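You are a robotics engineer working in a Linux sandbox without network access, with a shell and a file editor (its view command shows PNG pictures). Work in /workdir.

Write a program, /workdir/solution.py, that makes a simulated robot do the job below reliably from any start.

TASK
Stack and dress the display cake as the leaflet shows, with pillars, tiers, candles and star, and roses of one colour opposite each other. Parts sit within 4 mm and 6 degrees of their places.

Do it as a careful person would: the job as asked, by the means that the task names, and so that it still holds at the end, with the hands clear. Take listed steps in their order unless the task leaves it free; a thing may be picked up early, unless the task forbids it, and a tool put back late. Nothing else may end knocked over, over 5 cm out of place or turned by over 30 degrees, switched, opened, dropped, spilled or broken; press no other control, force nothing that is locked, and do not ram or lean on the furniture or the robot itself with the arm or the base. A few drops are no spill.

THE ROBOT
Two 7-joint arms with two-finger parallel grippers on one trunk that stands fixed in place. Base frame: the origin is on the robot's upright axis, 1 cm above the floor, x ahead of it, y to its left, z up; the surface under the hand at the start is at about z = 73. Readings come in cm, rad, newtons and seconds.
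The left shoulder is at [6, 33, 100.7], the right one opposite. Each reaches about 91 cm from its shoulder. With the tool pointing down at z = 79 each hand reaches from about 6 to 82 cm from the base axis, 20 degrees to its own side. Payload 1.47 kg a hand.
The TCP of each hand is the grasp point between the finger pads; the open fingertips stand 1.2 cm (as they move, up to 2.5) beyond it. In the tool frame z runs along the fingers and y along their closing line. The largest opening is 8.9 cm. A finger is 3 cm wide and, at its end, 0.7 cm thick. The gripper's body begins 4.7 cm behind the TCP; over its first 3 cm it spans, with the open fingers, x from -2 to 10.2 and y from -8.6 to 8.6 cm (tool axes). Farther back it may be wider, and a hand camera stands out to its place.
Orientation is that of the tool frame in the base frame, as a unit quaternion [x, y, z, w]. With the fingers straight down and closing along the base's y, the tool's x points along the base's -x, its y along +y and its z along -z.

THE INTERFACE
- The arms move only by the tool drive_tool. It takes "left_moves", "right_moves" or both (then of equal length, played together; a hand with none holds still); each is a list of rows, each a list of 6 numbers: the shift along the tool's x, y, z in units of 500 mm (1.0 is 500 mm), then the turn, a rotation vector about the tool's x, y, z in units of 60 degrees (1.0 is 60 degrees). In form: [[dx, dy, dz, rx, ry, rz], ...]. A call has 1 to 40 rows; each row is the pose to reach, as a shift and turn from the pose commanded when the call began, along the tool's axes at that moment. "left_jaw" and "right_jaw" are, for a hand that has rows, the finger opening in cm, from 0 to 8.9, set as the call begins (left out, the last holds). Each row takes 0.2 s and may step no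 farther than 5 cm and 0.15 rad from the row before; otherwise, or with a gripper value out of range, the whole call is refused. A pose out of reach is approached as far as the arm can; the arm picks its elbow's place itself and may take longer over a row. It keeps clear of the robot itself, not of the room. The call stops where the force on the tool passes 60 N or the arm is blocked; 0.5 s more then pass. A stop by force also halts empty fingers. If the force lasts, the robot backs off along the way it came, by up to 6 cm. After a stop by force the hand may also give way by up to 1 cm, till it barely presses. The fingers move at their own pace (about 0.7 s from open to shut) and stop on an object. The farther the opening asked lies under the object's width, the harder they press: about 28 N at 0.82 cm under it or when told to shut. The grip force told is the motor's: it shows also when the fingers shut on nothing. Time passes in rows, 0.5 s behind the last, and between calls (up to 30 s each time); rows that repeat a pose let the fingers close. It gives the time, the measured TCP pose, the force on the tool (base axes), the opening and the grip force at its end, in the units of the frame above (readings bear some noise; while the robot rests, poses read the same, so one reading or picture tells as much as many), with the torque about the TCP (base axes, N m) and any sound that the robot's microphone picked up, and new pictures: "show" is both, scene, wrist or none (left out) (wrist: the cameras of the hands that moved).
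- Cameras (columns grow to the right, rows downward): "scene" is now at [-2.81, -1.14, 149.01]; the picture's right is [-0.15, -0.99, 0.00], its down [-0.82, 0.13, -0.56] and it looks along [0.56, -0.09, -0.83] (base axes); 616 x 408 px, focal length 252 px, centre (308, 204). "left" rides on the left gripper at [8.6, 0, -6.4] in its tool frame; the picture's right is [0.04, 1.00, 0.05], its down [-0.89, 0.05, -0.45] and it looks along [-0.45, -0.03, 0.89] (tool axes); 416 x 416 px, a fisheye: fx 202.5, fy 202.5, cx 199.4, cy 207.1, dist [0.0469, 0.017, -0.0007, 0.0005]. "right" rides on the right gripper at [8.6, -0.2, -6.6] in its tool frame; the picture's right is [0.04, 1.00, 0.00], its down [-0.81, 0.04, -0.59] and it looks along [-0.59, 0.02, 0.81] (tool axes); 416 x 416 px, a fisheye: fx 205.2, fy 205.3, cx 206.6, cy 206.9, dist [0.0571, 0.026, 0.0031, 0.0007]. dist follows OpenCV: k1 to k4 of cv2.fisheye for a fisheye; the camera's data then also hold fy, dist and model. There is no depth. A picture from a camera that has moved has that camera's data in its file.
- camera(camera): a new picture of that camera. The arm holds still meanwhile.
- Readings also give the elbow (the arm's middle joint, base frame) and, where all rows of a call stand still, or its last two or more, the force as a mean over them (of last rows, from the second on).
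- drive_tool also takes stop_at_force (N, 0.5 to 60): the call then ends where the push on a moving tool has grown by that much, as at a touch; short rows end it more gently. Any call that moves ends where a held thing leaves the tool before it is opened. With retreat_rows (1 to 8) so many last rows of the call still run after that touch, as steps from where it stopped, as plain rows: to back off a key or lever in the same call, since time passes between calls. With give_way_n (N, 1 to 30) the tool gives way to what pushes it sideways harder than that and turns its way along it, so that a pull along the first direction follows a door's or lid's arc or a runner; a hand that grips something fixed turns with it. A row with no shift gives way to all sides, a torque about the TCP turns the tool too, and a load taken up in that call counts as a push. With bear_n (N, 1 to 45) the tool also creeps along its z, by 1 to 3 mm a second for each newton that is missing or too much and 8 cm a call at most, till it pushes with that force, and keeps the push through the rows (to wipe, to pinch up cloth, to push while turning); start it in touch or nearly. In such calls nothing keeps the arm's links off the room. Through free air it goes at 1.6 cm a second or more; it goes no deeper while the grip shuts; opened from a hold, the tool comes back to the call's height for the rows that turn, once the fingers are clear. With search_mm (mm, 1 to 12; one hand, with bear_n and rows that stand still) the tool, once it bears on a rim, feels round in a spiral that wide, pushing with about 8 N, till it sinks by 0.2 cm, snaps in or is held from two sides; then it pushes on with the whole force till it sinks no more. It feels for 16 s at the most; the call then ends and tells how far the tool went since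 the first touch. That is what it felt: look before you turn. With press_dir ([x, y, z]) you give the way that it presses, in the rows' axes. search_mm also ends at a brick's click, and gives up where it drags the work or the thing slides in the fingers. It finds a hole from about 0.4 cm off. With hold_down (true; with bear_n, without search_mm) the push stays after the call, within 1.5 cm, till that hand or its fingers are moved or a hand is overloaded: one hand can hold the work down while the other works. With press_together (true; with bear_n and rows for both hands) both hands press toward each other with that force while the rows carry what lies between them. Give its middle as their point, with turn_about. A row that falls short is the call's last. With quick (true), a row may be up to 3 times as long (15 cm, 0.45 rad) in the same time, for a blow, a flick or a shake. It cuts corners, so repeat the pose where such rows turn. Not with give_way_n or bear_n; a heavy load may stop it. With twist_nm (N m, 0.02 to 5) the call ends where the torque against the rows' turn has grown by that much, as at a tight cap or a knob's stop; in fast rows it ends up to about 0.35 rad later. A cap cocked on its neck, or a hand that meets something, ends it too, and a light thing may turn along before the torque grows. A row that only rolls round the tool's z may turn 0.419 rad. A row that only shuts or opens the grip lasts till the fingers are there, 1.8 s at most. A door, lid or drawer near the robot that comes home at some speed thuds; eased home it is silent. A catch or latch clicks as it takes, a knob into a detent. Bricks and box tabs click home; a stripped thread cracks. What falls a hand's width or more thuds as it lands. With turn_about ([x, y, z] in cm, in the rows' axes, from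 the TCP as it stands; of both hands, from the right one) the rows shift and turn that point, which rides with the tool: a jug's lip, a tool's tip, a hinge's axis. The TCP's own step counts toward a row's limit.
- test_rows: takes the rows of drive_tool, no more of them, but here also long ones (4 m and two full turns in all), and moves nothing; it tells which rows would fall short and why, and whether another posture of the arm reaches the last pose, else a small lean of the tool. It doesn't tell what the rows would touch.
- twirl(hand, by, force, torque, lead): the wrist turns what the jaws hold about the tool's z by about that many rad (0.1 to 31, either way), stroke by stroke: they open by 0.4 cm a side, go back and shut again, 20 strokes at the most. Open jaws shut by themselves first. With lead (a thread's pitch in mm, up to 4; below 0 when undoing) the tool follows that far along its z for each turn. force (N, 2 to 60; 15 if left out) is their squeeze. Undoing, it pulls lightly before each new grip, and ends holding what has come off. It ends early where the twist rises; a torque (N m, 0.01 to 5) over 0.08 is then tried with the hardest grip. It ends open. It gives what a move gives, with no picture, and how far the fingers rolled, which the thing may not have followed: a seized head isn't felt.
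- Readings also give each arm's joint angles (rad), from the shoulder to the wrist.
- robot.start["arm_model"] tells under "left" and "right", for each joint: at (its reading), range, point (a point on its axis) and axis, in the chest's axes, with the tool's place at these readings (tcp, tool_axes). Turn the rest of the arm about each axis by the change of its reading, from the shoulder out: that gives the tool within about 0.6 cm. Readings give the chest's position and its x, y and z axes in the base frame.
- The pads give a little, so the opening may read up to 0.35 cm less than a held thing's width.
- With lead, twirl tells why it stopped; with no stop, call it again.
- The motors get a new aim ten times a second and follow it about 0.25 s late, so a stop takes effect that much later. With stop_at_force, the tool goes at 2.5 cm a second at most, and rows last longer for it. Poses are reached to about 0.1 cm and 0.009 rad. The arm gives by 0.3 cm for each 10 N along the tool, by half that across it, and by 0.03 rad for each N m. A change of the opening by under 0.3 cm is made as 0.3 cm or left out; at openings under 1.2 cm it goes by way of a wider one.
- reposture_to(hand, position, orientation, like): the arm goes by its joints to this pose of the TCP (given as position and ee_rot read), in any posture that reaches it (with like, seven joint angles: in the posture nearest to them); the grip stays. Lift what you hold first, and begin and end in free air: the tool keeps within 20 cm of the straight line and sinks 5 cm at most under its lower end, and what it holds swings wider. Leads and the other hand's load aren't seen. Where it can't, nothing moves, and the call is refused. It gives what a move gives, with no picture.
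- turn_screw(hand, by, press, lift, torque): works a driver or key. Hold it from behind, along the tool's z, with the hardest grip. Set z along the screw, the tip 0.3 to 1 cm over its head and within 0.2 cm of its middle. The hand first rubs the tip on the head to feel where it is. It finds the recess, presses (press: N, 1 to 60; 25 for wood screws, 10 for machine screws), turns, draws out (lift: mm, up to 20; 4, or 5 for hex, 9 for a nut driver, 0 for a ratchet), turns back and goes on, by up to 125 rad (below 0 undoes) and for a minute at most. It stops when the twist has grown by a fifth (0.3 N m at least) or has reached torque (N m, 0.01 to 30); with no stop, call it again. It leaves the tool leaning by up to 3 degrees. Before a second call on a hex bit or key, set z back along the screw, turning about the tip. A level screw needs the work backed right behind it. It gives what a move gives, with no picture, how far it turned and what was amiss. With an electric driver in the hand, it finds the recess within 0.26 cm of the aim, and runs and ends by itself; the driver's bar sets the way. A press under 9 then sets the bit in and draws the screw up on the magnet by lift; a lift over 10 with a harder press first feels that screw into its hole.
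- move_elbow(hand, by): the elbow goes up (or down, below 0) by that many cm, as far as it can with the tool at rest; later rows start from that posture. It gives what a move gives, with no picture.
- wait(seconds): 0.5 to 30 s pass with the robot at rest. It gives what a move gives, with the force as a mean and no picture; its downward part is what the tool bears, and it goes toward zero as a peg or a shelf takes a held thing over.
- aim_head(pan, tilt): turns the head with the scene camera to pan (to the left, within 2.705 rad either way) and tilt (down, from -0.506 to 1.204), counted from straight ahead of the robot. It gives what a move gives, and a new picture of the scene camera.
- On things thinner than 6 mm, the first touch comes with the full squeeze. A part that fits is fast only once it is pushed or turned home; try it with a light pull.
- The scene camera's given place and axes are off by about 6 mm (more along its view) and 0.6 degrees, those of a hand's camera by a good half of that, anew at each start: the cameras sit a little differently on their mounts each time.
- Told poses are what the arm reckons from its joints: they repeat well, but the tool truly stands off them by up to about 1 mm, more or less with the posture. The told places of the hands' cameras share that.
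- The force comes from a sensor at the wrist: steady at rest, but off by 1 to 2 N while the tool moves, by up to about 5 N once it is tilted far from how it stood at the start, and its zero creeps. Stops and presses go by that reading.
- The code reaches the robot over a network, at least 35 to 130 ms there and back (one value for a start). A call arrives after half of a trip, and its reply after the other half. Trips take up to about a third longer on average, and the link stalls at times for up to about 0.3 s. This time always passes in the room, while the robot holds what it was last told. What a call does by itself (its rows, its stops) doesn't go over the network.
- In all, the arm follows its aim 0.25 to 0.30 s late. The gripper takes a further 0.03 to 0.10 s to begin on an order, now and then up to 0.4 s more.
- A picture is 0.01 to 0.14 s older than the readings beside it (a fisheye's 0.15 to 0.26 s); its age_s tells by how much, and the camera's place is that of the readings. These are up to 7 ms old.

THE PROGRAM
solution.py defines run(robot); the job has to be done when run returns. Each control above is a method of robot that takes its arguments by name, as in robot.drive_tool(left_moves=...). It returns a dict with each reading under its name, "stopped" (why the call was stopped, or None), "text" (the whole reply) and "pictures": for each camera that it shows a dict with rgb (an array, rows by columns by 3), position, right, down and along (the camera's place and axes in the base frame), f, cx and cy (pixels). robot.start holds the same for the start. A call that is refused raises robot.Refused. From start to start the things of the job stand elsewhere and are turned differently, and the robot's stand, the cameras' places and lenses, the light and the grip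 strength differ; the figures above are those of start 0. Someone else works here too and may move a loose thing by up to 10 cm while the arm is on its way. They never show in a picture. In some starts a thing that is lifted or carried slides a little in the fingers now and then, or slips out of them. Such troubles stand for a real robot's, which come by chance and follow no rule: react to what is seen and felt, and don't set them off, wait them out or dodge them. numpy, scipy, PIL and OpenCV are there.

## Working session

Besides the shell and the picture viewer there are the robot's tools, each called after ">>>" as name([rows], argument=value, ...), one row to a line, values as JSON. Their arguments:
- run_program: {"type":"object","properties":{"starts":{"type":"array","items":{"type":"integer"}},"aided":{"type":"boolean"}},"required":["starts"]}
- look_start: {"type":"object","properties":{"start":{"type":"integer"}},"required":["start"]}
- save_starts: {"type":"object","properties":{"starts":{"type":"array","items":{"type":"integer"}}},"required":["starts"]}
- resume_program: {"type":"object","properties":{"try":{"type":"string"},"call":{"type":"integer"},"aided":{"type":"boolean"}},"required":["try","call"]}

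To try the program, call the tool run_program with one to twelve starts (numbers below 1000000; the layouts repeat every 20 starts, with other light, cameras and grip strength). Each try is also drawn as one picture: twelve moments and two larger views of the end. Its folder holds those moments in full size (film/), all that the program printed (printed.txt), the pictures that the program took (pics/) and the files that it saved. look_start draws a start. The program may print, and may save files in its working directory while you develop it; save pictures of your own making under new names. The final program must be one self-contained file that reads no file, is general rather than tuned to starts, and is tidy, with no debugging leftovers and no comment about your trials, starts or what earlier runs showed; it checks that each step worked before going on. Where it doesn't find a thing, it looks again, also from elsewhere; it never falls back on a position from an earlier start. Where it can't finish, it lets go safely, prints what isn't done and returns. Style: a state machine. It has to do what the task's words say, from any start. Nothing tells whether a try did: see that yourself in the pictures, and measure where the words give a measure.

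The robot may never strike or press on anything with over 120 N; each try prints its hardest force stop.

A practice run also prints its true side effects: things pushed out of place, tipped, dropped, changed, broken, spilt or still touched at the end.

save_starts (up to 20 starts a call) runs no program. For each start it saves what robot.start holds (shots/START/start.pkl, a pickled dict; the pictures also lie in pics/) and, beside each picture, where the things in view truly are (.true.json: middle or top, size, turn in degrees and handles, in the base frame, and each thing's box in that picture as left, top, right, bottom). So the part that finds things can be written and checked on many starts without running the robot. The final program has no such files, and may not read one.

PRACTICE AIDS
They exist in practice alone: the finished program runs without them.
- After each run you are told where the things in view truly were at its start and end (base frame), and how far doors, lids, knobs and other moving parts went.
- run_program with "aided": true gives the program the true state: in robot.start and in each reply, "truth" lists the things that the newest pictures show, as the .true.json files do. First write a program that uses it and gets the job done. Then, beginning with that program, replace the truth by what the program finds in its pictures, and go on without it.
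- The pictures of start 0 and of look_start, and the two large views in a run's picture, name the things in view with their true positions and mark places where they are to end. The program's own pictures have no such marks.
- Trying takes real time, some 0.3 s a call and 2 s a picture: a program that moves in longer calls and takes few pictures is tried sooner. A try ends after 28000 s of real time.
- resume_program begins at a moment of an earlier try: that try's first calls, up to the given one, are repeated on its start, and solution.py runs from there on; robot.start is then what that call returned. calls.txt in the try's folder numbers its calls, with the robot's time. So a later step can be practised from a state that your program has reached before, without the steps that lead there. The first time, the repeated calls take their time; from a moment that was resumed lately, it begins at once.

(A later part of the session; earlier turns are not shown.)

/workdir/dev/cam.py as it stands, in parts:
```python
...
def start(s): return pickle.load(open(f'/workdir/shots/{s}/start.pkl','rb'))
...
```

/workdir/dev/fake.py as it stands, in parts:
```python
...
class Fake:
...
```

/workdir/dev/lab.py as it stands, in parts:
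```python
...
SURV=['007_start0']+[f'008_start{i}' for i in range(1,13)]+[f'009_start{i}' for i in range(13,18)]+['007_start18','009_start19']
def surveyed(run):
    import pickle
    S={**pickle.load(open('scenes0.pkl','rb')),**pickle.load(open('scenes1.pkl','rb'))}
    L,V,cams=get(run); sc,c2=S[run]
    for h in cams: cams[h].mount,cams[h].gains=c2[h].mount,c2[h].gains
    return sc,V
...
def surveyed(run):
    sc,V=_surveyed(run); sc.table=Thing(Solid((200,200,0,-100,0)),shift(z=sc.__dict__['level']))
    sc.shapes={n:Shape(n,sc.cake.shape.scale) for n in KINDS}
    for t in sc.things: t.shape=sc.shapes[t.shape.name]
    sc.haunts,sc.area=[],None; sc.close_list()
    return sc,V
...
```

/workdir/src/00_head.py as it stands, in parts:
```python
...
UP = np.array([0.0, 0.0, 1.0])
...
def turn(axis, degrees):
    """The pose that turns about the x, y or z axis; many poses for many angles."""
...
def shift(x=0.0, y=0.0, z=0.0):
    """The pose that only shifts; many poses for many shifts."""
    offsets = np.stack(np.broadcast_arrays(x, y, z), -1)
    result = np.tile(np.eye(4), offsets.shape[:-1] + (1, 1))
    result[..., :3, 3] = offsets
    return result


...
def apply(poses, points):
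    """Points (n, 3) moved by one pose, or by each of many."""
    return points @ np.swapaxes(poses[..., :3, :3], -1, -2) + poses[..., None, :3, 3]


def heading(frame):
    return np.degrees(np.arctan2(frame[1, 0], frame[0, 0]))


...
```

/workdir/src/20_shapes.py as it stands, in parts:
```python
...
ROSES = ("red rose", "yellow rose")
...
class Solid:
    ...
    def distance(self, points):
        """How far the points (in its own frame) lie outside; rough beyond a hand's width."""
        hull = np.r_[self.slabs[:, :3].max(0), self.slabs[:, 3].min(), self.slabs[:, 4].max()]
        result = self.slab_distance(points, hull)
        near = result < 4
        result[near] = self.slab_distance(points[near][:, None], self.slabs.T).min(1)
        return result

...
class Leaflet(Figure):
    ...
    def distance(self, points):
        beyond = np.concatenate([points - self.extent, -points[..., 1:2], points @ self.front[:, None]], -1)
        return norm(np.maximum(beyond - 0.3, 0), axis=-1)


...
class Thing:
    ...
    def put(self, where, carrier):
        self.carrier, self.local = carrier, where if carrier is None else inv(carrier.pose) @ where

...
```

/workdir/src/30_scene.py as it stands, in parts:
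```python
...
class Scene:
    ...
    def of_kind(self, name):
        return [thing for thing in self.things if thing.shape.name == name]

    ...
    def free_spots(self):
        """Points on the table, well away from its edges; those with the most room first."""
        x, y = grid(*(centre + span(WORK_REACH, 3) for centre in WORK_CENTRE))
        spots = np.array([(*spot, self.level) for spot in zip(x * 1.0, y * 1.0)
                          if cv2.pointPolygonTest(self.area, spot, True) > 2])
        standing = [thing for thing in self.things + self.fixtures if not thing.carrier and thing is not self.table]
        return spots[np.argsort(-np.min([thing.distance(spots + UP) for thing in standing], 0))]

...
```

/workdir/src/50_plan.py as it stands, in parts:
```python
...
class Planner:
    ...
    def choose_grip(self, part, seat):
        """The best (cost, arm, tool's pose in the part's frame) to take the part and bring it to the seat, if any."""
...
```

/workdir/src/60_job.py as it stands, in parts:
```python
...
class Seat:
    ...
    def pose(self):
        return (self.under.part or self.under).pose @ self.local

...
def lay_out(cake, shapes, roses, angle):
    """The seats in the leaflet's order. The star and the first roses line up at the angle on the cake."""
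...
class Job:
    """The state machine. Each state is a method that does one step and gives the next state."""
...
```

```bash
cd /workdir && ls runs | tail -20 && cat runs/040_start81/printed.txt && cat runs/040_start73/printed.txt && cat dev/lab.py && cat dev/job_run.py
```

```text
035_start63
036_start63
037_start63
038_start48
039_start4
039_start5
039_start7
039_start9
040_start72
040_start73
040_start74
040_start75
040_start76
040_start77
040_start78
040_start79
040_start80
040_start81
040_start82
040_start83
locate: the yellow rose is no longer where it was
set_down: the yellow rose had to be set down
set_down: the yellow rose had to be set down
set_down: the yellow rose had to be set down
set_down: the yellow rose had to be set down
set_down: the yellow rose had to be set down
set_down: the yellow rose had to be set down
set_down: the yellow rose had to be set down
set_down: the yellow rose had to be set down
set_down: the yellow rose had to be set down
set_down: the yellow rose had to be set down
set_down: the yellow rose had to be set down
set_down: the yellow rose had to be set down
set_down: the yellow rose had to be set down
set_down: the yellow rose had to be set down
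The cake is stacked and dressed.
grasp: the left hand was stopped on its way out
The cake is stacked and dressed.
import glob, sys, time
import logs
exec(''.join(open(f).read() for f in sorted(glob.glob('/workdir/src/*.py'))))
exec(open('/workdir/dev/harness.py').read())
np.set_printoptions(precision=2,suppress=True,linewidth=170)
def get(run,upto=1000):
    L=logs.load(run,upto); cams={c:Camera(c,np.eye(4),np.ones(3)) for c in('scene','left','right')}; V=[]
    for e in L:
        if e[0]=='note' and e[2]=='cams':
            for c,(m,g) in e[3]['v'].items(): cams[c].mount,cams[c].gains=m,g
    for i,tag,c,p,rd,tr in logs.shots(L):
        v=View(p,cams[c]); v.i,v.tag,v.rd,v.truth=i,tag,rd,tr
        v.tools={h:pose(rd[h+'_position'],Rotation.from_quat(rd[h+'_ee_rot']).as_matrix()) for h in('left','right')}
        if c!='scene':
            v.tool=v.tools[c]
            for hull in hand_hulls(rd[c+'_finger_gap']): v.cover(apply(v.tool,hull))
        V.append(v)
    return L,V,cams
def truths(V):
    th={}
    for v in V:
        for t in v.truth or []:
            if t['name'] in NAMES: th[(t['name'],round(t['centre'][0]/2),round(t['centre'][1]/2))]=t
    return list(th.values())
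def tpose(t): return shift(*t['centre'][:2],t['foot_top_z'][0])@turn('z',t['yaw'])
def overlay(v,items,size=400,blockers=(),crop=True,gam=0.7,mask=False):
    uv=[v.project(apply(P,Outline(sh,P,v,[b for b in blockers if norm(b.pose-P)>1e-6]).points)) for sh,P in items]; uv=np.vstack(uv) if uv else np.zeros((0,2))
    if crop and len(uv): m=(uv.max(0)+uv.min(0))/2; w=(uv.max(0)-uv.min(0)).max()*.68+8
    else: m=np.array(v.rgb.shape[1::-1])/2; w=208
    k=size/2/w*(1 if v.fisheye is None else -1)
    src=v.rgb*v.camera.gains
    if mask: src=src+(1-v.usable[...,None])*np.array([0,0,.25])
    im=cv2.warpAffine(src[...,::-1].astype(np.float32),np.array([[k,0,size/2-k*m[0]],[0,k,size/2-k*m[1]]]),(size,size),flags=cv2.INTER_CUBIC)
    im=(255*im.clip(0,1)**gam).astype(np.uint8)
    for p in size/2+k*(uv-m):
        x,y=np.round(p).astype(int)
        if 0<=x<size and 0<=y<size: im[y:y+2,x:x+2]=(0,255,0)
    cv2.putText(im,f'{v.i} {v.tag}',(3,12),0,0.4,(0,255,255),1)
    return im
SURV=['007_start0']+[f'008_start{i}' for i in range(1,13)]+[f'009_start{i}' for i in range(13,18)]+['007_start18','009_start19']
def surveyed(run):
    import pickle
    S={**pickle.load(open('scenes0.pkl','rb')),**pickle.load(open('scenes1.pkl','rb'))}
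    L,V,cams=get(run); sc,c2=S[run]
    for h in cams: cams[h].mount,cams[h].gains=c2[h].mount,c2[h].gains
    return sc,V
def state_at(L,i,after=True):
    rng=range(i,len(L)) if after else range(i,-1,-1)
    return next(L[j][3] for j in rng if L[j][0]=='note' and L[j][2]=='state')
_SH={}
def things_of(st):
    k=st['scale']
    if k not in _SH: _SH[k]={n:Shape(n,k) for n in KINDS}
    T=[Thing(_SH[k][n],P) for n,P,c in st['things']]
    return T,(T[st['part']] if st['part'] is not None else None)
def reading(L,i):
    rd={}
    for x in L[:i+1]:
        if x[0]!='note' and 'refused' not in x[3]: rd.update(x[3])
    return rd
_surveyed=surveyed
def surveyed(run):
    sc,V=_surveyed(run); sc.table=Thing(Solid((200,200,0,-100,0)),shift(z=sc.__dict__['level']))
    sc.shapes={n:Shape(n,sc.cake.shape.scale) for n in KINDS}
    for t in sc.things: t.shape=sc.shapes[t.shape.name]
    sc.haunts,sc.area=[],None; sc.close_list()
    return sc,V
def job_at(run,i):
    "a Job on a fake robot, in the state noted at or before log index i"
    import pickle
    from fake import Fake
    L=pickle.load(open(f'/workdir/runs/{run}/log.pkl','rb')); st=state_at(L,i,False); rd=reading(L,i)
    fk=Fake(L[0][3],None); job=Job(fk); rd.pop('pictures',None); fk.state.update(rd); job.link.reading.update(rd)
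    T,p=things_of(st); sc=job.scene; sc.things=T; sc.shapes=_SH[st['scale']]; sc.cake=T[0]; sc.table.local=shift(z=st['level'])
    room=next(e[3] for e in L if e[0]=='note' and e[2]=='room')
    sc.leaflet=Thing(Leaflet(room['leaflet'][1]),room['leaflet'][0]); sc.wall=room['wall']
    s0=next(e[3] for e in L if e[0]=='note' and e[2]=='state' and e[3]['state']=='CHOOSE' and e[3]['next']=='LOCATE')
    sc.things=things_of(s0)[0]; sc.close_list(); sc.things=T
    for a in job.arms: a.commanded=a.pose
    job.arm=next(a for a in job.arms if a.side==st['arm']); job.part,job.grip=p,st['grip']
    if p and st['things'][st['part']][2]: p.put(p.pose,job.arm); job.arm.load=p
    if st['seat'] is not None: job.seat=Seat(0,p and p.shape,Seat(0,None,None,None,sc.cake),inv(sc.cake.pose)@st['seat'])
    return job,L


ALWAYS, LIMIT, DROPS = False, 2500, 0


class DevJob(Job):
    forced = False

    def snapshot(self):
        sc = self.scene
        return dict(things=[(t.shape.name, t.pose.copy(), getattr(t.carrier, 'side', None)) for t in sc.things],
                    part=sc.things.index(self.part) if self.part in sc.things else None, arm=self.arm and self.arm.side,
                    seat=self.seat and self.seat.pose, scale=sc.cake and sc.cake.shape.scale, level=sc.level, grip=self.grip,
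                    checked=getattr(self, 'checked', None), time=_time.time())

    def step(self, state):
        px = self.link.robot
        px.tag = state.name.lower() + ' ' + (self.part.shape.name if self.part else '')
        before = self.part and self.part.local
        n = len(px.log)
        nxt = super().step(state)
        if nxt is State.RECOVER:
            print('  @', n, len(px.log), end='; ')
        px.note('state', dict(self.snapshot(), state=state.name, next=nxt.name))
        if state.name == 'INSERT' and nxt.name in ('AIM', 'EXAMINE'):
            print('miss', len(px.log), self.part.shape.name[:3], end='; ')
        if (state.name, nxt.name) == ('AIM', 'EXAMINE'):
            print('alarm', len(px.log), self.part.shape.name[:3], end='; ')
        if (state.name, nxt.name) == ('EXAMINE', 'RECOVER'):
            self.forced = False
        elif state.name == 'EXAMINE':
            px.note('shown', dict(before=before, after=self.part.local))
            if ALWAYS and self.forced:
                self.part.local, self.forced, nxt = before, False, State.CARRY
            else:
                print('exam', len(px.log), np.round((self.part.local - before)[:3, 3], 2), end='; ')
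        if ALWAYS and (state.name, nxt.name) == ('GRASP', 'CARRY'):
            nxt, self.forced = State.EXAMINE, True
        if state is State.PURSUE:
            print('pursue', len(px.log), nxt.name, [round(t.speed, 2) for t in self.scene.things if t.speed], end='; ')
        if DROPS and nxt is State.CARRY:
            self.drops = getattr(self, 'drops', 0) + 1
            if self.part.shape.name not in ROSES:
                nxt = State.FINISH
            elif self.drops % (DROPS + 1):
                self.drop_it(); self.troubles = 0; nxt = State.RECOVER
        if len(px.log) > LIMIT and nxt is not State.DONE:
            nxt = State.FINISH
        if state is State.SURVEY:
            px.note('cams', {'v': {a.side: (a.camera.mount, a.camera.gains) for a in self.arms}})
            sc = self.scene
            px.note('room', dict(leaflet=(sc.leaflet.pose, sc.leaflet.shape.extent[1]), wall=sc.wall, known_to=sc.known_to))
        return nxt

    def drop_it(self):
        arm, rng = self.arm, np.random.default_rng(len(self.link.robot.log))
        self.part.shape.rest = rng.choice([75, 85, 100])
        try:
            tool = shift(z=rng.uniform(0.2, 0.9)) @ self.planner.choose_rest(arm)
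        finally:
            self.part.shape.rest = 62
        self.planner.park(self.planner.other(arm), tool[:3, 3])
        self.planner.travel(arm, shift(z=2 * HOVER) @ tool)
        arm.glide(tool, 2.0, stop_at_force=TOUCH)
        self.let_go(self.part.pose, None)
        self.lose(self.part)

    def settle(self, part, seat, views):
        super().settle(part, seat, views)
        print('settle', len(self.link.robot.log), part.shape.name, bool(seat.part), end='; ')

    def close_views(self, point):
        px = self.link.robot
        tag, px.tag = px.tag, 'close ' + px.tag
        try:
            return super().close_views(point)
        finally:
            px.tag = tag


def run(robot):
    px = Proxy(robot)
    try:
        DevJob(px).run()
    except Exception:
        print(_tb.format_exc()[-700:])
    px.save()
```

```bash
cd /workdir && ls runs/040_start81 | head; wc -l runs/040_start81/calls.txt; sed -n 100,330p runs/040_start81/calls.txt | cut -c1-170 | grep -v camera | head -150; ls runs/033_start61; cat runs/033_start61/printed.txt
```

```text
calls.txt
film
film.png
pics
printed.txt
solution.py
1369 runs/040_start81/calls.txt
100 202.0 s reposture_to
101 203.9 s drive_tool
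103 205.2 s drive_tool
104 208.9 s drive_tool
105 210.0 s drive_tool
107 211.2 s drive_tool
108 212.5 s drive_tool
109 213.6 s drive_tool
111 216.0 s drive_tool
112 217.3 s reposture_to
113 218.7 s reposture_to
114 219.8 s drive_tool
116 221.1 s drive_tool
117 223.0 s drive_tool
118 226.8 s drive_tool
119 228.5 s drive_tool
120 230.2 s drive_tool
121 231.5 s drive_tool
122 235.3 s drive_tool
123 236.4 s drive_tool
125 240.1 s reposture_to
126 241.5 s reposture_to
127 242.8 s drive_tool
128 243.9 s drive_tool
130 245.1 s drive_tool
131 248.8 s drive_tool
132 249.8 s drive_tool
134 251.1 s drive_tool
135 252.6 s drive_tool
136 253.8 s drive_tool
138 256.2 s drive_tool
139 260.5 s reposture_to
140 264.2 s reposture_to
141 266.1 s reposture_to
142 267.2 s drive_tool
144 268.6 s drive_tool
145 270.4 s drive_tool
146 274.3 s drive_tool
147 276.2 s drive_tool
148 278.6 s drive_tool
149 279.9 s drive_tool
150 283.6 s drive_tool
151 284.7 s drive_tool
153 290.3 s reposture_to
154 294.0 s reposture_to
155 295.5 s drive_tool
156 297.2 s reposture_to
157 298.7 s reposture_to
158 301.1 s reposture_to
159 302.9 s drive_tool
161 304.2 s drive_tool
162 307.9 s drive_tool
163 308.9 s drive_tool
165 310.2 s drive_tool
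166 311.6 s drive_tool
167 312.7 s drive_tool
169 315.1 s drive_tool
170 317.4 s reposture_to
171 318.7 s reposture_to
172 319.8 s drive_tool
174 321.1 s drive_tool
175 323.0 s drive_tool
176 326.9 s drive_tool
177 328.5 s drive_tool
178 330.2 s drive_tool
179 331.5 s drive_tool
180 335.4 s drive_tool
181 336.4 s drive_tool
183 339.7 s reposture_to
184 341.4 s reposture_to
185 343.7 s reposture_to
186 345.2 s reposture_to
187 346.8 s reposture_to
188 348.8 s drive_tool
189 349.9 s drive_tool
191 353.6 s reposture_to
192 356.9 s reposture_to
193 358.4 s drive_tool
194 359.5 s drive_tool
196 361.0 s reposture_to
197 362.0 s drive_tool
199 363.3 s drive_tool
200 364.4 s drive_tool
202 365.6 s drive_tool
203 366.6 s drive_tool
205 368.2 s reposture_to
206 369.2 s drive_tool
208 372.8 s reposture_to
209 373.9 s drive_tool
211 375.6 s reposture_to
212 376.7 s drive_tool
214 379.4 s reposture_to
215 380.4 s drive_tool
217 394.7 s drive_tool
218 396.2 s reposture_to
219 397.6 s reposture_to
220 398.7 s drive_tool
222 400.0 s drive_tool
223 403.6 s drive_tool
224 404.7 s drive_tool
226 406.0 s drive_tool
227 408.2 s drive_tool
228 409.2 s drive_tool
230 411.7 s drive_tool
231 413.0 s reposture_to
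232 414.7 s reposture_to
233 416.4 s reposture_to
234 418.2 s reposture_to
235 423.3 s drive_tool
236 424.6 s drive_tool
237 428.3 s drive_tool
238 431.7 s reposture_to
239 434.9 s reposture_to
240 436.4 s drive_tool
241 437.5 s drive_tool
243 438.9 s reposture_to
244 440.0 s drive_tool
246 441.2 s drive_tool
247 442.3 s drive_tool
249 443.5 s drive_tool
250 444.6 s drive_tool
252 446.2 s reposture_to
253 447.3 s drive_tool
255 451.4 s reposture_to
256 452.4 s drive_tool
258 455.1 s reposture_to
259 456.1 s drive_tool
261 457.8 s reposture_to
262 459.3 s reposture_to
263 460.3 s drive_tool
265 480.6 s drive_tool
266 483.8 s reposture_to
267 486.9 s reposture_to
268 487.9 s drive_tool
270 489.2 s drive_tool
271 492.9 s drive_tool
272 493.9 s drive_tool
274 495.2 s drive_tool
275 497.2 s drive_tool
276 498.3 s drive_tool
278 500.7 s drive_tool
279 501.8 s reposture_to
280 503.9 s reposture_to
281 505.8 s reposture_to
282 508.9 s reposture_to
283 510.0 s reposture_to
284 514.1 s drive_tool
285 515.7 s drive_tool
286 519.6 s drive_tool
287 522.8 s reposture_to
calls.txt
film
film.png
log.pkl
pics
printed.txt
solution.py
The cake is stacked and dressed.
```

```bash
cd /workdir && cat src/20_shapes.py | head -220; cat dev/t52.py; cat dev/t62.py
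```

```text
# ------------------------------------------------------------------------------------ shapes

@dataclass(frozen=True)
class Kind:
    """What is known of one kind of thing, at nominal size."""
    profile: tuple          # (radius, height, paint of the stretch that begins here), foot first
    holes: tuple = ()       # (x, y, radius) of each hole in the deck
    deck: float = 0.0       # height of the face that carries other parts
    body: float = 0.0       # height of the middle of what is seen
    peg: float = 0.0        # how far it sinks into, or onto, its seat
    catch: float = 0.18     # how far apart the tries lie when its hole is felt for
    entry: float = 0.6      # how far it must have sunk to be let go
    grip: float = 0.0       # height at which the pads take it
    tips: float = 0.0       # height down to which the fingertips reach
    width: float = 0.0      # its width between the pads
    squeeze: float = 0.9    # how far under that width the jaws are driven
    soft: bool = False      # whether it narrows as a whole in a grip
    rest: int = 90          # the lean, in degrees, at which it is best set down on the table
    wobble: int = 0         # degrees by which it can tip toward a pad
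    count: int = 1          # how many the kit has
    period: int = 0         # degrees after which it looks the same; 0 if it is round
    block: tuple = (0, 0)   # for a holder, the half lengths of its straight sides


def drilled(reach, first, radius):
    return tuple((x, y, radius) for x, y, _ in ring(reach, 4, 0, first))


def rose(paint):
    return Kind(((0.12, 0, "stem"), (0.21, 0.25, "stem"), (0.21, 1.8, paint), (0.68, 1.85, paint),
                 (1.22, 2.14, paint), (1.43, 2.82, paint), (1.05, 3.35, paint), (0.48, 3.7, paint)),
                body=2.75, peg=1.8, grip=2.7, tips=1.8, width=2.75, squeeze=0.55, rest=62, wobble=18, count=2)


KINDS = {
    "bottom tier": Kind(((10.5, 0, "gold"), (10.5, 0.4, "gold"), (8.9, 0.4, None), (8.55, 1.05, "ribbon"),
                         (8.55, 2.95, "cream"), (8.5, 7.0, "cream"), (8.38, 7.28, "cream"), (8.1, 7.4, "cream")),
                        holes=drilled(6.6, 0, 0.25) + drilled(4.243, 45, 0.51), deck=7.4, body=7.4, period=90),
    "middle tier": Kind(((6.2, 1.0, "white"), (6.2, 1.4, "white"), (5.55, 1.4, None), (5.25, 2.05, "ribbon"),
                         (5.25, 3.2, "cream"), (5.2, 5.6, "cream"), (5.08, 5.88, "cream"), (4.8, 6.0, "cream"),
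                         (0.6, 6.0, "dowel"), (0.6, 8.4, "dowel"), (0.42, 8.6, "dowel")),
                        holes=drilled(4.1, 0, 0.25), deck=6.0, body=6.0, peg=1.0, grip=7.5, tips=6.35, width=1.2,
                        catch=0.3, entry=-0.5, squeeze=0.45, soft=True, rest=0, period=90),
    "top tier": Kind(((3.05, 0.1, None), (2.85, 0.6, "ribbon"), (2.85, 1.65, "cream"), (2.8, 4.2, "cream"),
                      (2.68, 4.48, "cream"), (2.4, 4.6, "cream")),
                     holes=((0, 0, 0.27),), deck=4.6, body=3.0, peg=2.6, grip=3.0, tips=1.3, width=5.6,
                     catch=0.3, squeeze=0.5, soft=True, rest=0),
    "pillar": Kind(((0.3, 0, "white"), (0.47, 0.35, "white"), (0.47, 3.5, "white"), (0.95, 3.5, "white"),
                    (0.95, 3.88, "white"), (0.79, 4.35, "white"), (0.71, 7.5, "white"), (0.9, 8.18, "white"),
                    (0.9, 8.7, "white")),
                   holes=((0, 0, 0.48),), deck=8.7, body=6.5, peg=3.5, grip=8.3, tips=6.3, width=1.75,
                   catch=0.28, count=4),
    "candle": Kind(((0.12, 0, "gold"), (0.21, 0.25, "gold"), (0.21, 1.8, "gold"), (0.4, 1.8, "gold"),
                    (0.66, 2.08, "gold"), (0.68, 2.58, "gold"), (0.45, 2.58, "wax"), (0.45, 8.0, "wax"),
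                    (0.22, 8.35, "wax")),
                   body=5.2, peg=1.8, grip=6.9, tips=5.6, width=0.9, count=4),
    "star": Kind(((0.12, 0, "gold"), (0.22, 0.25, "gold"), (0.22, 1.5, "gold"), (0.6, 1.5, "gold"),
                  (0.6, 1.7, "gold"), (0.22, 1.7, "gold"), (0.22, 4.5, "gold")),
                 body=5.5, peg=1.5, grip=5.7, tips=4.4, width=0.6, period=180),
    "red rose": rose("red"),
    "yellow rose": rose("yellow"),
    "pillar holder": Kind(((0.5, 0, "wood"), (0.5, 4.4, "wood")), deck=4.4, body=4.4, period=90, block=(5.15, 5.15),
                          holes=drilled(4.243, 45, 0.51)),
    "candle holder": Kind(((0.5, 0, "wood"), (0.5, 2.6, "wood")), deck=2.6, body=2.6, period=180, block=(6.7, 7.9),
                          holes=tuple((x, y, 0.25) for x, y in zip(*grid(span(5, 5), span(6, 6))))),
}
ROSES = ("red rose", "yellow rose")
ROSE_LEANS = (62, 80, 131)      # degrees at which a rose lies on its side
STAR_RADII, STAR_THICKNESS, WICK = (2.4, 1.05), 0.6, 0.6
LEAFLET_LEAN, LEAFLET_FOOT = 29.4, 0.4
LEAFLET_HEIGHT, PLAN_CENTRE, PLAN_RADIUS, PLAN_ROSES = 0.71, (0.165, 0.155, 0), 0.122, 0.083    # in leaflet widths


class Solid:
    """A stack of upright slabs with rounded corners: (half length, half width, radius, bottom, top)."""

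    def __init__(self, *slabs):
        self.slabs = np.array(slabs, float)

    def distance(self, points):
        """How far the points (in its own frame) lie outside; rough beyond a hand's width."""
        hull = np.r_[self.slabs[:, :3].max(0), self.slabs[:, 3].min(), self.slabs[:, 4].max()]
        result = self.slab_distance(points, hull)
        near = result < 4
        result[near] = self.slab_distance(points[near][:, None], self.slabs.T).min(1)
        return result

    @staticmethod
    def slab_distance(points, slab):
        x, y, z = np.moveaxis(points, -1, 0)
        aside = np.hypot(np.maximum(np.abs(x) - slab[0], 0), np.maximum(np.abs(y) - slab[1], 0)) - slab[2]
        above = np.maximum(slab[3] - z, z - slab[4])
        return np.hypot(np.maximum(aside, 0), np.maximum(above, 0))


class Figure(Solid):
    """A solid with edges: (point, tangent, both faces' normals, outward, always seen, paint)."""
    turned = False      # whether it is round but for its holes

    def __init__(self, slabs, edges):
        super().__init__(*slabs)
        (self.points, self.tangents, self.face_a, self.face_b, self.outward, self.marked,
         paints) = map(np.array, zip(*edges))
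        self.paints, self.on_hole = np.array([PAINTS[paint] for paint in paints]), paints == "hole"
        self.worth = np.where(self.on_hole | (paints == "stem"), 3, 1)
        self.polarity = 1.0 * self.on_hole - (paints == "wood")      # 1: darker inside, -1: lighter

    def hides(self, points, eye, grow):
        """Which points it hides from the eye when widened by a margin (all in its own frame)."""
        return np.zeros(len(points), bool)

    def contour(self, eye):
        """Indices of the edges seen from the eye (in its own frame)."""
        sight = eye - self.points
        front_a, front_b = (sight * self.face_a).sum(1) > 0, (sight * self.face_b).sum(1) > 0
        seen = np.flatnonzero(np.where(self.marked, front_b, front_a != front_b))
        return seen[~self.hides(self.points[seen], eye, -0.02)]


class Leaflet(Figure):
    """The card that leans back from its lower right corner, with the cake's plan in a gold ring."""

    def __init__(self, width):
        axes = width * turn("y", LEAFLET_LEAN)[:3, :3] @ np.array([[0, 0, -1], [1, 0, 0], [0, 1, 0]])
        half = np.array([0.5, LEAFLET_HEIGHT / 2, 0])
        lines = [(half * (1 + out + share * along), along * half / 20, out, "paper")
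                 for out, along in zip(ring(1, 4), ring(1, 4, 0, 90)) for share in span(1, 1 / 20)]
        lines += [(PLAN_CENTRE + PLAN_RADIUS * out, along * PLAN_RADIUS / 4, out, "print")
                  for out, along in zip(ring(1, 60), ring(1, 60, 0, 90))]
        self.front, self.extent = unit(axes[:, 2]), axes @ (2 * half)
        self.roses = (PLAN_CENTRE + ring(PLAN_ROSES, 4)[:, None] + ring(0.006, 8)) @ axes.T
        super().__init__([], [(axes @ point, axes @ along, self.front, self.front, axes @ out, True, paint)
                              for point, along, out, paint in lines])

    def distance(self, points):
        beyond = np.concatenate([points - self.extent, -points[..., 1:2], points @ self.front[:, None]], -1)
        return norm(np.maximum(beyond - 0.3, 0), axis=-1)


class Shape(Figure):
    """A part or holder of the kit."""

    def __init__(self, name, scale):
        kind = KINDS[name]
        self.name, self.scale = name, scale
        self.period, self.catch, self.entry, self.squeeze, self.soft, self.rest, self.wobble = (
            kind.period, kind.catch, kind.entry, kind.squeeze, kind.soft, kind.rest, kind.wobble)
        self.deck, self.body, self.peg, self.grip, self.tips, self.width = (
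            scale * value for value in (kind.deck, kind.body, kind.peg, kind.grip, kind.tips, kind.width))
        self.holes = [(np.array([x, y, kind.deck]) * scale, radius * scale) for x, y, radius in kind.holes]
        self.block = scale * np.array(kind.block)
        self.turned = name != "star" and not self.block.any()
        self.profile = scale * np.array([point[:2] for point in kind.profile])
        self.radius, self.height = self.profile.max(0)
        stretch = np.searchsorted(self.profile[:, 1], self.body - 0.01) - 1
        self.paint, self.girth = kind.profile[stretch][2], self.profile[stretch, 0] + self.block.mean()
        stretches = [(a, b) for a, b in zip(self.profile, self.profile[1:]) if b[1] > a[1]]
        self.drums = [(min(a[0], b[0]), a[1], b[1]) for a, b in stretches]
        slabs = [(*self.block, max(a[0], b[0]), a[1], b[1]) for a, b in stretches]
        edges = self.block_edges() if self.block.any() else self.turned_edges([point[2] for point in kind.profile])
        self.spins = np.arange(0, 360, 15)      # turns about the axis at which it can be taken
        if name == "star":
            self.girth, self.spins = STAR_RADII[1] * scale, np.array([0, 180])
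            edges += self.plate_edges()
            slabs.append((self.radius - 0.3, 0, STAR_THICKNESS / 2, self.body - self.radius, self.height))
        if name == "candle":
            slabs.append((0, 0, 0.1, self.height, self.height + WICK * scale))
        super().__init__(slabs, edges)

    def by_its_points(self):
        """The star as it has to be taken when it lies flat."""
        flat = copy(self)
        flat.width, flat.spins = 2 * self.radius, self.spins + 90
        flat.grip = self.body + self.radius * np.tan(np.radians(18))
        return flat

    def turned_edges(self, paints):
        """The rims, side lines and holes of a round part."""
        count = 120 if self.radius > 4 else 48
        spokes = ring(1, count)
        corners = np.vstack([(0, self.profile[0, 1]), self.profile, (0, self.height)])
        paints = paints[:1] + paints
        normals = unit(np.diff(corners, axis=0)[:, ::-1] * (1, -1))
        edges = []
        for i, (radius, height) in enumerate(self.profile):
            marked = paints[i] != paints[i + 1]
            if paints[i] and paints[i + 1]:
                for out, along in zip(spokes, ring(radius * 2 * np.pi / count, count, 0, 90)):
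                    a, b = (n[0] * out + n[1] * UP for n in normals[i:i + 2])
                    away = normals[i + 1, 1] * out - normals[i + 1, 0] * UP if marked else a + b
                    edges.append((radius * out + height * UP, along, a, b, away, marked, paints[i + 1]))
        sides = list(zip(spokes, ring(1, count, 0, -180 / count), ring(1, count, 0, 180 / count)))
        for low, high, normal, paint in zip(corners, corners[1:], normals, paints):
            pieces = int(np.ceil((high[1] - low[1]) / 0.25)) if paint else 0
            for piece in range(pieces):
                step = (high - low) / pieces
                radius, height = low + step * (piece + 0.5)
                edges += [(radius * out + height * UP, step[0] * out + step[1] * UP,
                           normal[0] * a + normal[1] * UP, normal[0] * b + normal[1] * UP, out, False, paint)
                          for out, a, b in sides]
        for centre, radius in self.holes:
            edges += [(centre + radius * out, np.cross(UP, out) * radius * np.pi / 8, UP, UP, out, True, "hole")
                      for out in ring(1, 16)]
        return edges

    def block_edges(self):
        """The straight edges of a holder's top."""
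        half = np.r_[self.block, 0]
        edges = [(out * (half + self.radius) + share * along * half + self.height * UP, along * half / 12,
                  out, UP, out, True, "wood")
                 for out, along in zip(ring(1, 4), ring(1, 4, 0, 90)) for share in span(1, 1 / 12)]
        self.radius += norm(half)
        return edges

    def plate_edges(self):
        """The outline of the star's plate, which lies in the part's x-z plane."""
        flat = ring(1, 10, 0, 90)[:, :2] * np.tile(STAR_RADII, 5)[:, None] * self.scale
        corners = np.stack([flat[:, 0], np.zeros(10), flat[:, 1] + self.body], 1)
        self.radius, _, self.height = corners.max(0)
        across = np.array([0, STAR_THICKNESS * self.scale / 2, 0])
"monte carlo: fallen pillars, candles, star"
from lab import *
import cam, collections
from fake import Fake
rng=np.random.default_rng(int(sys.argv[1])); C=collections.Counter()
for k in range(int(sys.argv[1]),20,2):
    sc,V=surveyed(SURV[k]); job=Job(Fake(cam.start(k),None)); sc.trunk=job.scene.trunk; job.scene=job.planner.scene=sc; pl=job.planner
    seats=lay_out(sc.cake,sc.shapes,ROSES,90*round((90-heading(sc.cake.pose))/90)); out=f'{k}: '
    for n,seat in enumerate(sorted(seats,key=lambda s:(s.step,-s.pose[0,3]))):
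        p=next(t for t in sc.others(*(s.part for s in seats)) if seat.takes(t)); sh=p.shape
        if n in (5,7,11,13,14):
            A=turn('z',rng.uniform(0,360))@turn('y',dict(pillar=90.5,candle=92.5,star=93)[sh.name])@turn('z',90*(n==14))@shift(z=-sh.body); A=shift(z=sc.level-apply(A,sh.points)[:,2].min())@A
            while True:
                P=shift(*(p.pose[:2,3]+sc.cake.pose[:2,3])/2+rng.normal(0,8,2))@A; pts=apply(P,sh.points[::5])
                if all(t.distance(pts).min()>0 for t in sc.others(p)+[sc.leaflet]): break
            p.put(P,None); t0=time.time()
            if n==14: p.shape=sh.by_its_points()
            try:
                s,q,a,g=pl.choose_errand([s for s in seats if s.takes(p) and not s.part],[p]); r=('seat' if s else 'turn'); x=f'{np.degrees(np.arctan2(np.hypot(g[0,2],g[1,2]),-g[2,2])):.0f}'
            except NoWay: r,x='NONE',''
            C[f'{n} {sh.name} {r}']+=1; out+=f'{sh.name[:3]} {r}{x} {time.time()-t0:.0f}s, '
        p.shape=sh; p.put(seat.pose,seat.under.part); seat.part=p
    print(out,flush=True)
"grips on lying roses at the set-down spot and elsewhere"
from lab import *
job,L=job_at('028_start59',206); sc,pl,p=job.scene,job.planner,job.part; sh=p.shape
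def show():
    c,a,g=pl.choose_grip(p,job.seat)
    if a is None: print('none',end='; '); return
    m=(inv(g)@shift(z=sh.grip))[:3,3]
    print(a.side[0],round(c,1),'p',round(np.degrees(np.arctan2(g[2,0],-g[2,2]))),'o',m[0].round(1),'b',(fingertip(sh.width)-m[2]).round(1),'d',round(free_drop(sh,g),2),end='; ')
show(); print()
for tilt in(62,80,131):
    for b in range(0,360,45):
        A=turn('z',b)@turn('y',tilt)@shift(z=-sh.body); p.local=shift(*sc.free_spots()[0])@shift(z=-apply(A,sh.points)[:,2].min())@A; show()
    print()
```

```bash
cd /workdir/dev && cat > t70.py <<'EOF'
"grips on lying roses at the set-down spots, by heading"
from lab import *
import cam
from fake import Fake
for k in range(int(sys.argv[1]),20,2):
    sc,V=surveyed(SURV[k]); job=Job(Fake(cam.start(k),None)); sc.trunk=job.scene.trunk; job.scene=job.planner.scene=sc; pl=job.planner
    seats=lay_out(sc.cake,sc.shapes,ROSES,90*round((90-heading(sc.cake.pose))/90))
    p=sc.of_kind('yellow rose')[0]; sh=p.shape; p.put(shift(30,-30,110),job.arms[1])
    S=sc.free_spots()
    standing = [t for t in sc.things + sc.fixtures if not t.carrier and t is not sc.table]
    room=np.min([t.distance(S + UP) for t in standing], 0)
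    print(k,'cake',sc.cake.pose[:2,3].round(),len(S),' '.join(f'({s[0]:.0f},{s[1]:.0f}:{r:.0f})' for s,r in zip(S[:8],room)),flush=True)
EOF
cat both.sh; ./both.sh t70.py
```

```text
#!/bin/bash
cd /workdir/dev; export OMP_NUM_THREADS=1 OPENBLAS_NUM_THREADS=1; s=$1; shift
python $s 0 "$@" > o0.txt 2>&1 & python $s 1 "$@" > o1.txt 2>&1; wait; cat o0.txt o1.txt | grep -v '\^\^\^' | cut -c1-260
0 cake [56. -5.] 155 (43,7:6) (49,10:6) (43,-29:6) (43,-26:5) (43,-17:5) (61,10:5) (43,-23:5) (43,4:5)
2 cake [57. -3.] 188 (37,-20:7) (37,-17:7) (40,-35:7) (49,13:7) (52,13:7) (67,-20:6) (52,16:6) (46,13:6)
4 cake [53. -3.] 182 (43,-20:7) (67,7:7) (70,-11:7) (43,-17:7) (70,-8:7) (46,-20:6) (70,-5:6) (70,-14:6)
6 cake [57. -9.] 173 (70,-20:7) (49,-38:7) (46,-35:7) (43,-17:6) (70,-35:6) (43,-2:6) (46,4:6) (70,-32:6)
8 cake [57. -9.] 140 (52,7:6) (67,4:5) (52,10:5) (55,7:5) (49,7:5) (55,10:5) (43,-17:5) (49,4:4)
10 cake [65. -3.] 164 (79,-29:10) (79,-26:9) (79,-32:9) (76,-20:9) (79,-23:9) (76,-29:8) (79,-20:8) (76,-26:8)
12 cake [64.  2.] 158 (55,-11:4) (52,-8:4) (58,16:4) (61,16:3) (52,-11:3) (55,13:3) (61,19:3) (49,-8:3)
14 cake [49. -4.] 162 (31,7:10) (31,4:9) (31,10:8) (31,1:8) (34,7:8) (58,-20:8) (58,-23:8) (31,-2:7)
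16 cake [49. -4.] 178 (58,-20:8) (61,-20:8) (61,-17:8) (31,-26:7) (58,-23:7) (31,-8:7) (34,-11:7) (43,13:7)
18 cake [68. -7.] 153 (61,-41:8) (61,-44:7) (58,-41:7) (58,-38:6) (61,-38:6) (52,-11:6) (49,-11:6) (64,-38:5)
1 cake [58. -5.] 112 (73,-17:7) (73,-14:7) (76,-17:6) (73,-11:6) (49,7:5) (73,-20:5) (73,-8:5) (49,10:5)
3 cake [52. -7.] 147 (37,1:7) (43,7:7) (40,4:6) (61,-23:6) (64,-20:6) (37,-2:6) (61,-20:6) (64,-17:5)
5 cake [61. -5.] 125 (76,-29:8) (46,4:7) (73,-26:6) (46,1:6) (73,-29:6) (79,-29:6) (76,-26:6) (49,7:6)
7 cake [50. -1.] 163 (31,-2:8) (31,-5:8) (34,7:7) (34,4:6) (34,-5:6) (34,1:5) (34,-2:5) (34,-8:5)
9 cake [53. -3.] 153 (70,-8:8) (70,4:7) (70,1:7) (70,-5:7) (70,-2:7) (70,-11:6) (67,4:5) (73,-5:5)
11 cake [50. -4.] 166 (34,7:8) (58,-26:7) (34,4:6) (58,-29:6) (37,10:6) (34,10:6) (61,-26:6) (37,7:6)
13 cake [54. -1.] 163 (43,-14:7) (40,10:6) (40,7:6) (61,-35:6) (43,-17:6) (43,10:5) (58,-35:5) (43,-11:5)
15 cake [ 41. -12.] 144 (55,-20:6) (31,-26:6) (31,-29:5) (31,-23:5) (55,-5:5) (58,-26:5) (55,-23:5) (34,1:5)
17 cake [ 66. -13.] 155 (49,-23:5) (49,-26:5) (76,-32:5) (76,-26:4) (76,-29:4) (55,-2:4) (49,-29:4) (64,4:4)
19 cake [ 51. -13.] 157 (61,-32:9) (58,-35:9) (61,-29:8) (58,-32:8) (55,-38:7) (58,-29:7) (64,-2:6) (46,4:6)
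```

```bash
cd /workdir/dev && cat > t71.py <<'EOF'
"grips on lying roses at the set-down spots, by heading"
from lab import *
import cam
from fake import Fake
for k in ([1,10,12],[5,0,14])[int(sys.argv[1])]:
    sc,V=surveyed(SURV[k]); job=Job(Fake(cam.start(k),None)); sc.trunk=job.scene.trunk; job.scene=job.planner.scene=sc; pl=job.planner
    seats=lay_out(sc.cake,sc.shapes,ROSES,90*round((90-heading(sc.cake.pose))/90))
    p=sc.of_kind('yellow rose')[0]; sh=p.shape; p.put(shift(30,-30,110),job.arms[1])
    S=sc.free_spots()[:30]; spots=[]
    for s in S:
        if all(norm(s-o)>12 for o in spots): spots.append(s)
    rs=sorted(seats[:4],key=lambda s:s.pose[0,3])
    for s in spots[:2]:
        for tilt in (62,80):
            out=f'{k} ({s[0]:.0f},{s[1]:.0f}) {tilt}: '; t0=time.time()
            for b in range(0,360,45):
                A=turn('z',b)@turn('y',tilt)@shift(z=-sh.body); p.put(shift(*s)@shift(z=-apply(A,sh.points)[:,2].min())@A,None)
                out+=f'{b}:'+'/'.join((a.side[0]+f'{c:.0f}' if a else '-') for c,a,g in (pl.choose_grip(p,r) for r in (rs[0],rs[3])))+'  '
            print(out,f'{(time.time()-t0)/16:.1f}s',flush=True)
EOF
./both.sh t71.py
```

```text
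Still running in the background as job /tmp/bash_jobs.1000/3a0bd481e793 (pid 13978).
```

```bash
cd /workdir/dev && cat o0.txt o1.txt
```

```text
1 (73,-17) 62: 0:r20/r20  45:r20/r20  90:r18/r19  135:r18/r18  180:r18/r20  225:r18/r20  270:r16/r16  315:r18/r20   5.4s
1 (73,-17) 80: 0:-/-  45:-/-  90:r23/-  135:r25/r25  180:r26/r27  225:r32/r33  270:r21/r22  315:r25/-   5.6s
1 (49,7) 62: 0:l17/l18  45:l21/l21  90:l17/l17  135:l17/l17  180:l17/l17  225:l22/l23  270:l21/l21  315:r20/r20   5.3s
1 (49,7) 80: 0:l23/l28  45:l26/l27  90:l27/l32  135:l27/l30  180:l21/l21  225:l26/l27  270:l25/l26  315:l25/r28   5.2s
10 (79,-29) 62: 0:r26/r28  45:r26/r29  90:-/-  135:r16/r16  180:r16/r17  225:r17/r17  270:-/-  315:r26/r28   5.0s
10 (79,-29) 80: 0:-/-  45:-/-  90:-/-  135:r21/r19  180:r21/r20  225:r23/r21  270:-/-  315:-/-   5.5s
10 (79,-14) 62: 0:r28/r31  45:r29/r31  90:-/-  135:r28/r28  180:r21/r21  225:r18/r18  270:-/-  315:-/-   5.1s
10 (79,-14) 80: 0:-/-  45:-/-  90:-/-  135:r26/r25  180:r26/r25  225:r23/r22  270:-/-  315:-/-   4.9s
12 (55,-11) 62: 0:r19/r22  45:l19/l21  90:r19/r23  135:r33/r42  180:l18/l18  225:l16/l16  270:r20/r20  315:r26/r30   5.6s
12 (55,-11) 80: 0:r25/r56  45:l24/r34  90:r25/r41  135:r38/-  180:l20/l23  225:l19/l22  270:r24/r26  315:r30/r49   5.3s
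12 (58,16) 62: 0:l37/l38  45:-/-  90:l22/l22  135:l21/l21  180:l40/l43  225:-/-  270:l22/l22  315:l22/l22   3.1s
12 (58,16) 80: 0:l42/-  45:-/-  90:l25/l41  135:l25/l36  180:l55/-  225:-/-  270:l27/r39  315:l25/l38   2.9s
5 (76,-29) 62: 0:r23/r26  45:r18/r19  90:r17/r17  135:r16/r16  180:r16/r16  225:r16/r16  270:r17/r17  315:r18/r19   4.2s
5 (76,-29) 80: 0:-/-  45:-/-  90:r24/r27  135:r19/r20  180:r24/r25  225:r19/r20  270:r23/r27  315:-/-   4.6s
5 (46,4) 62: 0:r17/r17  45:l17/l20  90:r16/r17  135:r17/r17  180:l14/l16  225:l13/l15  270:r17/r17  315:r16/r17   5.7s
5 (46,4) 80: 0:l24/r24  45:l23/r29  90:r22/r22  135:r24/r24  180:l18/l18  225:l19/l19  270:l21/r24  315:r23/r23   6.0s
0 (43,7) 62: 0:l20/l21  45:l22/l22  90:l18/l18  135:r20/r20  180:l22/l22  225:l18/l18  270:l18/l18  315:r17/r17   7.5s
0 (43,7) 80: 0:r25/r25  45:l26/l26  90:l24/l24  135:r25/r25  180:r24/r24  225:l21/l21  270:l22/l23  315:r23/r23   6.7s
0 (43,-29) 62: 0:r18/r17  45:r14/r14  90:r14/r14  135:r14/r14  180:r16/r16  225:r16/r16  270:r14/r14  315:r16/r16   6.4s
0 (43,-29) 80: 0:r27/r28  45:r18/r18  90:r17/r17  135:r17/r17  180:l21/l21  225:r20/r20  270:r19/r19  315:r19/r19   6.9s
14 (31,7) 62: 0:l15/l15  45:l16/r16  90:l17/l17  135:r16/r16  180:r17/r17  225:l14/l15  270:l16/l16  315:r16/r16   6.4s
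14 (31,7) 80: 0:l18/l18  45:l20/l21  90:l20/l21  135:r19/r19  180:l21/r20  225:l17/l17  270:l19/l19  315:r20/r20   6.2s
14 (58,-20) 62: 0:r17/r17  45:r17/r17  90:r15/r16  135:r16/r16  180:r16/r16  225:r16/r16  270:r15/r15  315:r15/r15   5.1s
```

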